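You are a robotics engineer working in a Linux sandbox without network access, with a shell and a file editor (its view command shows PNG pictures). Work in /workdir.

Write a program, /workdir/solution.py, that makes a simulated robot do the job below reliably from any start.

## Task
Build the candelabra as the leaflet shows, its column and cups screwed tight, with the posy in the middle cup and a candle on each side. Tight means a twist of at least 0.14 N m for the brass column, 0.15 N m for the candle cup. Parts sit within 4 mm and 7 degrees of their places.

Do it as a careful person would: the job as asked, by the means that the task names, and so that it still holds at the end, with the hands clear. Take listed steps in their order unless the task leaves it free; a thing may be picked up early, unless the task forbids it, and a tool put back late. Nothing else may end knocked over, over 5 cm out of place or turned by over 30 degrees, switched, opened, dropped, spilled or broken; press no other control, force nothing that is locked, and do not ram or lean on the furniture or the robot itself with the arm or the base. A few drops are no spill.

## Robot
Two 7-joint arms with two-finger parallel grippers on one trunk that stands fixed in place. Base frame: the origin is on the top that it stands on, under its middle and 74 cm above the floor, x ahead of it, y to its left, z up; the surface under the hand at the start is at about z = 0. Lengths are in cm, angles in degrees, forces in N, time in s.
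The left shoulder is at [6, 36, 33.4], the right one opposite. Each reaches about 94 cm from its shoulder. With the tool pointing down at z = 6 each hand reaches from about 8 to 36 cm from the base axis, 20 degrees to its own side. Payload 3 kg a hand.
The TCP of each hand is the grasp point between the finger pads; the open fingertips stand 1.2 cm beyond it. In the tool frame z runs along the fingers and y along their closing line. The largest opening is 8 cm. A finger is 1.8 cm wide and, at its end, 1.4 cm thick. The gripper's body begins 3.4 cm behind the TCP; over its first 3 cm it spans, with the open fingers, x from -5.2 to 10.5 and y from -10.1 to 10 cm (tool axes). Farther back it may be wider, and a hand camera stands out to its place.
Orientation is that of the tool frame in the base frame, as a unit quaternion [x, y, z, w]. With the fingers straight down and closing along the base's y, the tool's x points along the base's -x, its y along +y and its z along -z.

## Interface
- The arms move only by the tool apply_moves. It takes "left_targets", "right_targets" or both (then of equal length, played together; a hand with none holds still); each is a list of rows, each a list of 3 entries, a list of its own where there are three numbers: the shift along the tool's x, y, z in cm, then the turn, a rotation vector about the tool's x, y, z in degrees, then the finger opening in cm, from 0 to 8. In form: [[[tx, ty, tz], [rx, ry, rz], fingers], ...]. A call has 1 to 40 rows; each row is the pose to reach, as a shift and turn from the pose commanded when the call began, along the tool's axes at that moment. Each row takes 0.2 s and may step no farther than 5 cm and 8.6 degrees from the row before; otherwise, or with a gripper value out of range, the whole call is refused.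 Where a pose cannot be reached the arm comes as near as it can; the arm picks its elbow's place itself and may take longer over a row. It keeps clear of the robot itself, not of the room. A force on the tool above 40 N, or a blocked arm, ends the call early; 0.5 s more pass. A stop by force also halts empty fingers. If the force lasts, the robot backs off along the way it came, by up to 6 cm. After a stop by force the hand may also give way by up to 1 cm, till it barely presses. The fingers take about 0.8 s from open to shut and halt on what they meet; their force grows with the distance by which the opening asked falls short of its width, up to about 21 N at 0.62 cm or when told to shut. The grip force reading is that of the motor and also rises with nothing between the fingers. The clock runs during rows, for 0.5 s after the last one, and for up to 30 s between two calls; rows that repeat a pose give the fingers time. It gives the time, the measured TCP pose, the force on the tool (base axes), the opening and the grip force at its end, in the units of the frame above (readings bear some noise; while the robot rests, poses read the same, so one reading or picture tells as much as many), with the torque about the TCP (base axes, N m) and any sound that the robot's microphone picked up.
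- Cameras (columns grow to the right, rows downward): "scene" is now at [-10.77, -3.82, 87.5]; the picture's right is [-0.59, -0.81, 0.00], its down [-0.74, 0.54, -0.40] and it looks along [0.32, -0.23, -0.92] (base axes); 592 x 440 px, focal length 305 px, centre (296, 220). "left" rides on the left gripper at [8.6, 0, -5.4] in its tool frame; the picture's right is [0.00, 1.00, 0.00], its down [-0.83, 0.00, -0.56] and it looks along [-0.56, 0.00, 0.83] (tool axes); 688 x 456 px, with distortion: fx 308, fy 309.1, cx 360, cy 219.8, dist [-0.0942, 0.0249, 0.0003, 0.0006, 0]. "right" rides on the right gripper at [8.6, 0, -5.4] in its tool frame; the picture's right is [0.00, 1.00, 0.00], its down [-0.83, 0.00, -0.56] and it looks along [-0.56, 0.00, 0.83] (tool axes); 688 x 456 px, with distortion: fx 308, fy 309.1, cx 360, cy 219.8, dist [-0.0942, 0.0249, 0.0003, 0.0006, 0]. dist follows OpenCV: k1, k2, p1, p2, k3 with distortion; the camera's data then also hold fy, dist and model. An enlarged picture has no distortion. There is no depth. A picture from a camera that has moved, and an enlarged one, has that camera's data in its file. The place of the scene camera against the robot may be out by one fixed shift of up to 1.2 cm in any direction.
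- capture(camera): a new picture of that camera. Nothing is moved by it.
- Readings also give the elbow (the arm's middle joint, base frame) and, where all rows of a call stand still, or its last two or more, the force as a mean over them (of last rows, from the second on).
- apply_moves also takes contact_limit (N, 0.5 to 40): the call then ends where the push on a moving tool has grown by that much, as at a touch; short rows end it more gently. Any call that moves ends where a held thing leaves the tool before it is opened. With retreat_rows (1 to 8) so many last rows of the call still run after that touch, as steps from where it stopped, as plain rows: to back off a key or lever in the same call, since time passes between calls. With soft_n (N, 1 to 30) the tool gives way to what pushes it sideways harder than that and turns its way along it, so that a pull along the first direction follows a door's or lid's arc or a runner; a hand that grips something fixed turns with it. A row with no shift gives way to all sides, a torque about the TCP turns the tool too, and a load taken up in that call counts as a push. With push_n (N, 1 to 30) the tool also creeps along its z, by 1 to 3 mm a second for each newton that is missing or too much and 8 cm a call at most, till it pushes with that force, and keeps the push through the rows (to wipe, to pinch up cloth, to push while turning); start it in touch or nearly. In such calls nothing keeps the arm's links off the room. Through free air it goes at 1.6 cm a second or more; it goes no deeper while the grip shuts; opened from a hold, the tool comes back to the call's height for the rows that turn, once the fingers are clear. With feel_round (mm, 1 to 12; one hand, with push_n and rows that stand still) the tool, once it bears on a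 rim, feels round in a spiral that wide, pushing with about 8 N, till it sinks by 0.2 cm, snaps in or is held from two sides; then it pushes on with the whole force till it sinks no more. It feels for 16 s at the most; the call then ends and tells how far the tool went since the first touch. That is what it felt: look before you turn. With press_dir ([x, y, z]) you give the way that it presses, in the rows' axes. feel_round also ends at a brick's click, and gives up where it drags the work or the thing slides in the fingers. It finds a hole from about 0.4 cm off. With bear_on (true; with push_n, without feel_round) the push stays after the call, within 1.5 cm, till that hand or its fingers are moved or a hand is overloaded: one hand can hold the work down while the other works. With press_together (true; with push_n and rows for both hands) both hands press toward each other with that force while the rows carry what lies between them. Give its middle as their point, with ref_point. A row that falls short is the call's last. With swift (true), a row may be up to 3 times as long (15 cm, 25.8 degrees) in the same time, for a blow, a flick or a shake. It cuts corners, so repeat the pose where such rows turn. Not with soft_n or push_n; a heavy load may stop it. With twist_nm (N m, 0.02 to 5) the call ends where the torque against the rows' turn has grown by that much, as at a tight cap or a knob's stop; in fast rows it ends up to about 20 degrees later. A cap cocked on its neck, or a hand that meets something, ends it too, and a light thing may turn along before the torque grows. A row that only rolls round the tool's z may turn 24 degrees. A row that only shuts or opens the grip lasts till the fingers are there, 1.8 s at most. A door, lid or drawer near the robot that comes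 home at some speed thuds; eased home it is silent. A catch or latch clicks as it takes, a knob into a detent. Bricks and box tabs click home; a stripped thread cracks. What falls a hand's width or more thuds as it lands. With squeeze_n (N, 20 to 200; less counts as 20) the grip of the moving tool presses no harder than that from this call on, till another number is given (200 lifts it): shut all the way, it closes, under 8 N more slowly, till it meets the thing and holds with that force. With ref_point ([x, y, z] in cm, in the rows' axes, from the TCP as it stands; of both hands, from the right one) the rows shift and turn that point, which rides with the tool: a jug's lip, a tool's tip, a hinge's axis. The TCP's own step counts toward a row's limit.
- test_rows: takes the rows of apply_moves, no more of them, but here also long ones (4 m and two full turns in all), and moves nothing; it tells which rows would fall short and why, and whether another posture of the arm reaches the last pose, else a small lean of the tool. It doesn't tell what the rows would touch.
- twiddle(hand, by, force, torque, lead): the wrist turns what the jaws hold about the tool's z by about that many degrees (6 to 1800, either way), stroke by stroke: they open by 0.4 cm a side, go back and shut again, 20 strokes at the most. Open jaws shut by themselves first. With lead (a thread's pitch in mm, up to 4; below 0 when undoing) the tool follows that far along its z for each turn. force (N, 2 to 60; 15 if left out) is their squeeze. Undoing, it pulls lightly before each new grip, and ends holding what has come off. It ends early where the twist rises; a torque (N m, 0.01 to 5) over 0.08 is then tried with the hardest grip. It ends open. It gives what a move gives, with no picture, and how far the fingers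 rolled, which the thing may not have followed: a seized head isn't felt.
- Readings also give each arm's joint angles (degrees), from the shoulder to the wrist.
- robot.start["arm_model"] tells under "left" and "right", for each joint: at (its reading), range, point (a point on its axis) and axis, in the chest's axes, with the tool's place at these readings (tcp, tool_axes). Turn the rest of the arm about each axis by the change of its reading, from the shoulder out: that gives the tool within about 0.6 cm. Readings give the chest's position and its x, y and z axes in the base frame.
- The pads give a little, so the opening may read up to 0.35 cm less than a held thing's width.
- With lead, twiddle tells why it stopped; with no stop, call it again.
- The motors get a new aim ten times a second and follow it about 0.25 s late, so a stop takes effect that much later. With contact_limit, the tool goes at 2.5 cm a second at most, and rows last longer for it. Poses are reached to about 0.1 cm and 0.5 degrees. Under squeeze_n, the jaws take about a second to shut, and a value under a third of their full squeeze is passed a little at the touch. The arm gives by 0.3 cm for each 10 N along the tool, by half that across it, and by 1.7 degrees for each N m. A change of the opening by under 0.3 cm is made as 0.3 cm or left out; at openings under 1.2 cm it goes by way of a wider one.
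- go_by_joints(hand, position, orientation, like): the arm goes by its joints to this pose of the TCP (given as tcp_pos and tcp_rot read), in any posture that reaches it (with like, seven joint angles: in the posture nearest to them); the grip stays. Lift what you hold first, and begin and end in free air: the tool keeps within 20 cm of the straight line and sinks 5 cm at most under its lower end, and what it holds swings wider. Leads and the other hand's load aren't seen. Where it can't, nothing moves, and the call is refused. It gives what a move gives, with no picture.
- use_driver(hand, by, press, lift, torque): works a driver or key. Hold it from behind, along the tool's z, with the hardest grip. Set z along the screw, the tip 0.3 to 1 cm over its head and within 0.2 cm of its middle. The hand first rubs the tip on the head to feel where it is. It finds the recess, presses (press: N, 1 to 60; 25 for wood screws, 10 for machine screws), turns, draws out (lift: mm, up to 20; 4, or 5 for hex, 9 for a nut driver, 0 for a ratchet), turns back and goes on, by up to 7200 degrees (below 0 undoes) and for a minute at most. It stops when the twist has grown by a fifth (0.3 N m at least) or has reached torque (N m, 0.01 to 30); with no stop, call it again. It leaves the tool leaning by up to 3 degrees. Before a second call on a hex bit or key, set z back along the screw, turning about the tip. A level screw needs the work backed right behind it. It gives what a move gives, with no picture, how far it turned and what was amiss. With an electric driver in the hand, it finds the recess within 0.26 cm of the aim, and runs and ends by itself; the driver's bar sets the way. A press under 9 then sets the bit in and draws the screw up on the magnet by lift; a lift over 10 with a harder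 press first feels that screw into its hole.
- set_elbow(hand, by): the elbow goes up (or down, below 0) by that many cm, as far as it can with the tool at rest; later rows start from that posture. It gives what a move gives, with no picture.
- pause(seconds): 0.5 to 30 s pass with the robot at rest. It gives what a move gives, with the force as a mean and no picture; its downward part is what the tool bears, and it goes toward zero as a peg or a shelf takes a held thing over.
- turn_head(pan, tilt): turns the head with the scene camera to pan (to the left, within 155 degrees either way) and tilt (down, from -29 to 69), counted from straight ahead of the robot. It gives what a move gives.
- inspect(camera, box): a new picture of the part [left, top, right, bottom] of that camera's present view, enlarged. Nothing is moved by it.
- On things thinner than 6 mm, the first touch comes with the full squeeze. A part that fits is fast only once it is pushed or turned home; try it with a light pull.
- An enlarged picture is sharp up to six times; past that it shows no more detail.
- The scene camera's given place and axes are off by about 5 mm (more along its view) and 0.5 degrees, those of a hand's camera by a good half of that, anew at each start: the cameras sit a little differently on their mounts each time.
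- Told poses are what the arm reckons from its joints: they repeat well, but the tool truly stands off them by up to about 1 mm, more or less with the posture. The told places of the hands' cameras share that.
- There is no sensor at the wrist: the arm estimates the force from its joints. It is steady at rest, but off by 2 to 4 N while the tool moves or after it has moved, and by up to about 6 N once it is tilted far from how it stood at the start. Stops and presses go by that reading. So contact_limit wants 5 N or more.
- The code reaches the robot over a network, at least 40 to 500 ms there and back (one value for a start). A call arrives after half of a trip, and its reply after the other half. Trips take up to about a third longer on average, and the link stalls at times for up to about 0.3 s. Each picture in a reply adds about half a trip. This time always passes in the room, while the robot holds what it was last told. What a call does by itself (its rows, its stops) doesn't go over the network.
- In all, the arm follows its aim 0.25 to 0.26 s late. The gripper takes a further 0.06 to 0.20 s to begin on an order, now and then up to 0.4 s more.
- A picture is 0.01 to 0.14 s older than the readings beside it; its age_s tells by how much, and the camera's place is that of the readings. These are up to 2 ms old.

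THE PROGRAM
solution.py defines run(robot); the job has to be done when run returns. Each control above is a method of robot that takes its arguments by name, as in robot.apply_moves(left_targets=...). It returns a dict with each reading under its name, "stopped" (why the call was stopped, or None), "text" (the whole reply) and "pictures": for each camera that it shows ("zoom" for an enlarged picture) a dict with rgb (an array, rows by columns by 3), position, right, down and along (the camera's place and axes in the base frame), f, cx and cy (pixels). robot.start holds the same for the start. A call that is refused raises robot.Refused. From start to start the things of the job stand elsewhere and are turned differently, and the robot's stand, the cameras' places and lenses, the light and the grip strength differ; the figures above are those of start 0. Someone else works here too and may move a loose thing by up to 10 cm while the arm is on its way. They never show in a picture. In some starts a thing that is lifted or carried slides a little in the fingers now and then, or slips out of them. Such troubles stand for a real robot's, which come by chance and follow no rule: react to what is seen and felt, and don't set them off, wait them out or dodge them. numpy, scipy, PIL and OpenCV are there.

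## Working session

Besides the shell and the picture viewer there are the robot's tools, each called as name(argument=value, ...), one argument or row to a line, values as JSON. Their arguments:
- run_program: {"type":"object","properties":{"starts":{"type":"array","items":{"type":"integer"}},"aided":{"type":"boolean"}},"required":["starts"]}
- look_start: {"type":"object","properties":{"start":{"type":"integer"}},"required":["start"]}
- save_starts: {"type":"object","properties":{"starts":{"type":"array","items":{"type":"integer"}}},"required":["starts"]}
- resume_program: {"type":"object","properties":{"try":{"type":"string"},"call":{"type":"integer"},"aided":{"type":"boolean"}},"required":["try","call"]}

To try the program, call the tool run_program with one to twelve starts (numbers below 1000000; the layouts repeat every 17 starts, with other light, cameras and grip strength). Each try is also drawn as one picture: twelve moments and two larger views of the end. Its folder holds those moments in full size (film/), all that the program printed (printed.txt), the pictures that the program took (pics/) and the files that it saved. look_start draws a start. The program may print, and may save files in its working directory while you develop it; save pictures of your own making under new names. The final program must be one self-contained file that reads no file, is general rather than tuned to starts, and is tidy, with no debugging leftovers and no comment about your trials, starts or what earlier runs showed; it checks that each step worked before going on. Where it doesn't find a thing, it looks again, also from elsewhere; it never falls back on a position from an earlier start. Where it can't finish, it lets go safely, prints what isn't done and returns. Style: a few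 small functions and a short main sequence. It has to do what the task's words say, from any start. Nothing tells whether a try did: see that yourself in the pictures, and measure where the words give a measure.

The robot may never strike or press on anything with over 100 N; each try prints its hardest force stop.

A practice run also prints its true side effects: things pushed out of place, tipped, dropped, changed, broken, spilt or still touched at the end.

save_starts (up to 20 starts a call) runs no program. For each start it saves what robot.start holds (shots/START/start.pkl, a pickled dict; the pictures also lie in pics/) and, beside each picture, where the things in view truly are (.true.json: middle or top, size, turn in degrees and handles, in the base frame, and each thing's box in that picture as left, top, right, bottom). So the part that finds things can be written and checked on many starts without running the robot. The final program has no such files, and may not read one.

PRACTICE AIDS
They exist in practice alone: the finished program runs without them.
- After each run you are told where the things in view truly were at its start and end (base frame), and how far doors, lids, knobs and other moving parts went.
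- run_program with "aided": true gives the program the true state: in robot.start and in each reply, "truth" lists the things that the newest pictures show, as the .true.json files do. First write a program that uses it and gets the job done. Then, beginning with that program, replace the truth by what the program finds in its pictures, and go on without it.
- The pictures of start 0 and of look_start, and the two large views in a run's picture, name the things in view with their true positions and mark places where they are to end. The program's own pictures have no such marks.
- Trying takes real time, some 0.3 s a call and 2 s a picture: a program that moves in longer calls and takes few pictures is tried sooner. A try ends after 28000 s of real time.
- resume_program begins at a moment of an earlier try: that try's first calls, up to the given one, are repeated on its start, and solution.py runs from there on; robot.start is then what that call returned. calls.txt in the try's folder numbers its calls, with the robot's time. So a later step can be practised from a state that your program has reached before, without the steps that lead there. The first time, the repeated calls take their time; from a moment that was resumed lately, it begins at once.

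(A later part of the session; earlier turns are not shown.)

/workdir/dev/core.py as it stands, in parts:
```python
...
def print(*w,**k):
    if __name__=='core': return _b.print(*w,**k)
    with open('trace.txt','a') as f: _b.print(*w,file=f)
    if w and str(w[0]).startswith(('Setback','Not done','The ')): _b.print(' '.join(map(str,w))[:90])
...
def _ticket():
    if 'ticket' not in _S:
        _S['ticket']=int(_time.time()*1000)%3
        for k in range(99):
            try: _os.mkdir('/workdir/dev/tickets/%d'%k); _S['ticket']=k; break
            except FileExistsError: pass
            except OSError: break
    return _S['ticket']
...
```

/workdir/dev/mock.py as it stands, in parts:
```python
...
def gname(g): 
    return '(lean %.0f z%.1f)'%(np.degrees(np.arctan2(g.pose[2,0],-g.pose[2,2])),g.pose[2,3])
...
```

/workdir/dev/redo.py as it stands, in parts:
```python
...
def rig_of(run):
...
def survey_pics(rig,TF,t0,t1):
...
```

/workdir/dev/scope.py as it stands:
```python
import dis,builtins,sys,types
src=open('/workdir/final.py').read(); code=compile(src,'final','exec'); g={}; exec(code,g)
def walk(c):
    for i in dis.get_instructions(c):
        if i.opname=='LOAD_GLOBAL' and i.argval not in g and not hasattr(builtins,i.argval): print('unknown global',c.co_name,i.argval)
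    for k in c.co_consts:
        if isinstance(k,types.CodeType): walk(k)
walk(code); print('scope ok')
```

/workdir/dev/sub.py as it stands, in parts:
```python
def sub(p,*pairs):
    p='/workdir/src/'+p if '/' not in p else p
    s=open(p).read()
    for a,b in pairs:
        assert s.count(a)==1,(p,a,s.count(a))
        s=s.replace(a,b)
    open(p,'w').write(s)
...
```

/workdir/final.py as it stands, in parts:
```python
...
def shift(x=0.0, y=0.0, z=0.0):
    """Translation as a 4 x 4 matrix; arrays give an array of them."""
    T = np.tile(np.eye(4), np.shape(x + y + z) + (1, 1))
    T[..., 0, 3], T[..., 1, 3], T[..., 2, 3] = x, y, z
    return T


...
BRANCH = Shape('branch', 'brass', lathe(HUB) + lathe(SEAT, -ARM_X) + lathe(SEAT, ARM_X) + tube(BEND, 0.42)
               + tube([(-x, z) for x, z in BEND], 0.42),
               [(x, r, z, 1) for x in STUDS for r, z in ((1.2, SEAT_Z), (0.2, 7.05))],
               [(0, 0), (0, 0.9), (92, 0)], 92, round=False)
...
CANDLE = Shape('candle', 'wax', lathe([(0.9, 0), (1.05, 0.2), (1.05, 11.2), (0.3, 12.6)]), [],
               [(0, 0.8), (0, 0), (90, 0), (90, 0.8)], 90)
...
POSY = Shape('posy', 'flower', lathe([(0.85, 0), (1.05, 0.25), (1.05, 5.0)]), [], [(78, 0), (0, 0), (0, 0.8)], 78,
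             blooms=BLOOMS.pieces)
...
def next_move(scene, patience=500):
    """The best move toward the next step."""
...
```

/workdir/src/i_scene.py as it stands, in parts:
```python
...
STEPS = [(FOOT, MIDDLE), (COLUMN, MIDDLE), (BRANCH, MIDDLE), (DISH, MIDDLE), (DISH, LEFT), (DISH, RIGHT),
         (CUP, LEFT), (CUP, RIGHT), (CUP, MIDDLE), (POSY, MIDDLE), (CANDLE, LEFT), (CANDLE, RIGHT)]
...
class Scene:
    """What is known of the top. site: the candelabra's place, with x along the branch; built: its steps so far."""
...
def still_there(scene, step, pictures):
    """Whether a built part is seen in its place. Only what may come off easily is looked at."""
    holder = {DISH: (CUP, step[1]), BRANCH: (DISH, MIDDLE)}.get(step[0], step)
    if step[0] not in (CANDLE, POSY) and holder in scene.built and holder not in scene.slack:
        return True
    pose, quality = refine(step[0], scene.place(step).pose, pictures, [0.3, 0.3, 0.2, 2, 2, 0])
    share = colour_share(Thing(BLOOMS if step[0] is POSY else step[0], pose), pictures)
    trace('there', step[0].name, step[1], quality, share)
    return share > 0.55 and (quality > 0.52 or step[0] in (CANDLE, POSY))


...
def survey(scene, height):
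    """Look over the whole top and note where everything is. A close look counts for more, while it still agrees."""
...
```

```bash
cd /workdir; cat > /tmp/e.py <<'E'
import sys; sys.path.insert(0,'/workdir/dev')
from sub import *
sub('i_scene.py',
('''    return share > 0.55 and (quality > 0.52 or step[0] in (CANDLE, POSY))
''','''    return share > 0.55 and quality > 0.52 or share > {CANDLE: 0.55, POSY: 0.55, BRANCH: 0.75}.get(step[0], 1)
'''))
E
sleep 8; cat /tmp/o6.txt | grep ^123; python3 /tmp/e.py; ./build; python3 dev/strip.py; python3 dev/scope.py; diff final.py solution.py
cat > /tmp/r7.py <<'E'
from redo import *
import sys,time
C={'125':('042_start125',356,416,(35.5,8.9)),'123':('042_start123',585,656,(39.1,-25.4))}
k=sys.argv[1]; run,a,b,xy=C[k]
core.trace=lambda *w:print(k,*w,flush=True) if w[0] in('survey','there') else None
rig,TF=rig_of(run); P=survey_pics(rig,TF,a,b); core.overview=lambda rig,h:P
sc=Scene(rig,None,[],[],STEPS[:3],shift(*xy)); survey(sc,50); print(k,'built',len(sc.built),flush=True)
m=next_move(sc); print(k,'MOVE',m.thing.shape.name,m.arm.name,m.grip and gname(m.grip),m.step and 'fit',flush=True)
E
(timeout 90 ./py /tmp/r7.py 123 > /tmp/o7.txt 2>&1 &); timeout 90 ./py /tmp/r7.py 125 | cut -c1-200; sleep 10; cut -c1-200 /tmp/o7.txt; python3 dev/mont.py 4 390 $(for r in 121 122 124 126 127 128 129 130; do ls runs/042_start$r/film/11_*; done)
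```

```text
123 there branch 0.0 0.4518348623853211 0.41698083092863203
123 survey 0.0 [('branch', 36.8, -21.0, 3.5, 0), ('dish', 38.6, -5.7, 2.2, 0), ('dish', 24.6, -5.3, 2.2, 0), ('dish', 31.6, -5.5, 2.2, 0), ('cup', 5.4, -22.7, 1.7, 0), ('cup', 31.4, -12.3, 2.5, 0), ('cup', 38.6, -13.0, 2.3, 90), ('candle', 21.6, -61.6, 7.1, 0), ('candle', 28.2, -59.9, 7.1, 0), ('posy', 7.3, -49.5, 1.9, 78)]
123 10 built 2
unknown: []
unused: []
2247 lines; longest 124 ; DEV/trace left: 0
scope ok
1259c1259
<     holder = {DISH: (CUP, step[1]), BRANCH: (DISH, MIDDLE)}.get(step[0], step)
---
>     holder = (CUP, step[1]) if step[0] is DISH else step
1264c1264
<     return share > 0.55 and quality > 0.52 or share > {CANDLE: 0.55, POSY: 0.55, BRANCH: 0.75}.get(step[0], 1)
---
>     return share > 0.55 and (quality > 0.52 or step[0] in (CANDLE, POSY))
125 there branch 0.0 0.33590308370044053 0.4742033985845329
125 survey 0.0 [('branch', 26.2, 13.0, 1.3, 92), ('dish', 22.6, 34.5, 2.1, 0), ('dish', 29.5, 35.7, 2.1, 0), ('dish', 29.5, 35.7, 1.9, 7), ('cup', 30.5, 28.8, 2.5, 0), ('cup', 23.6, 27.8, 2.5, 0), ('c
125 built 2
125 MOVE branch right (lean -65 z6.2) fit
123 there branch 0.0 0.45121951219512196 0.41579032443373914
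123 survey 0.0 [('branch', 36.8, -21.0, 3.5, 0), ('dish', 38.6, -5.7, 2.2, 0), ('dish', 24.6, -5.3, 2.2, 0), ('dish', 31.6, -5.5, 2.2, 0), ('cup', 5.4, -22.7, 1.7, 0), ('cup', 31.4, -12.3, 2.5, 0), ('
123 built 2
123 MOVE branch right (lean 15 z4.3) fit
```

View /tmp/m.png

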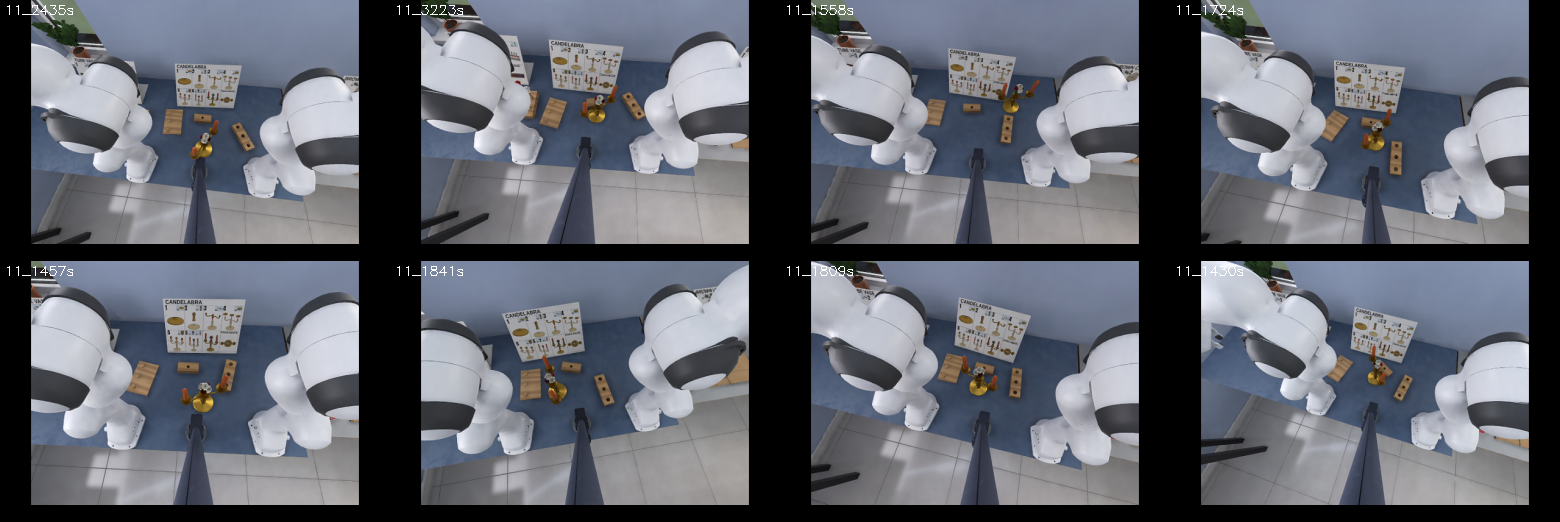

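```bash
cd /workdir; cp final.py solution.py; cp final.py dev/final_043.py; ./py -c "import importlib.util as u,sys;s=u.spec_from_file_location('s','/workdir/solution.py');m=u.module_from_spec(s);sys.modules['s']=m;s.loader.exec_module(m);print(m.run)"; diff solution.py dev/final_042.py; grep -c "open(\|DEV\|trace" solution.py
```

```text
<function run at 0x7f62e83ee480>
1259c1259
<     holder = {DISH: (CUP, step[1]), BRANCH: (DISH, MIDDLE)}.get(step[0], step)
---
>     holder = (CUP, step[1]) if step[0] is DISH else step
1264c1264
<     return share > 0.55 and quality > 0.52 or share > {CANDLE: 0.55, POSY: 0.55, BRANCH: 0.75}.get(step[0], 1)
---
>     return share > 0.55 and (quality > 0.52 or step[0] in (CANDLE, POSY))
0
```

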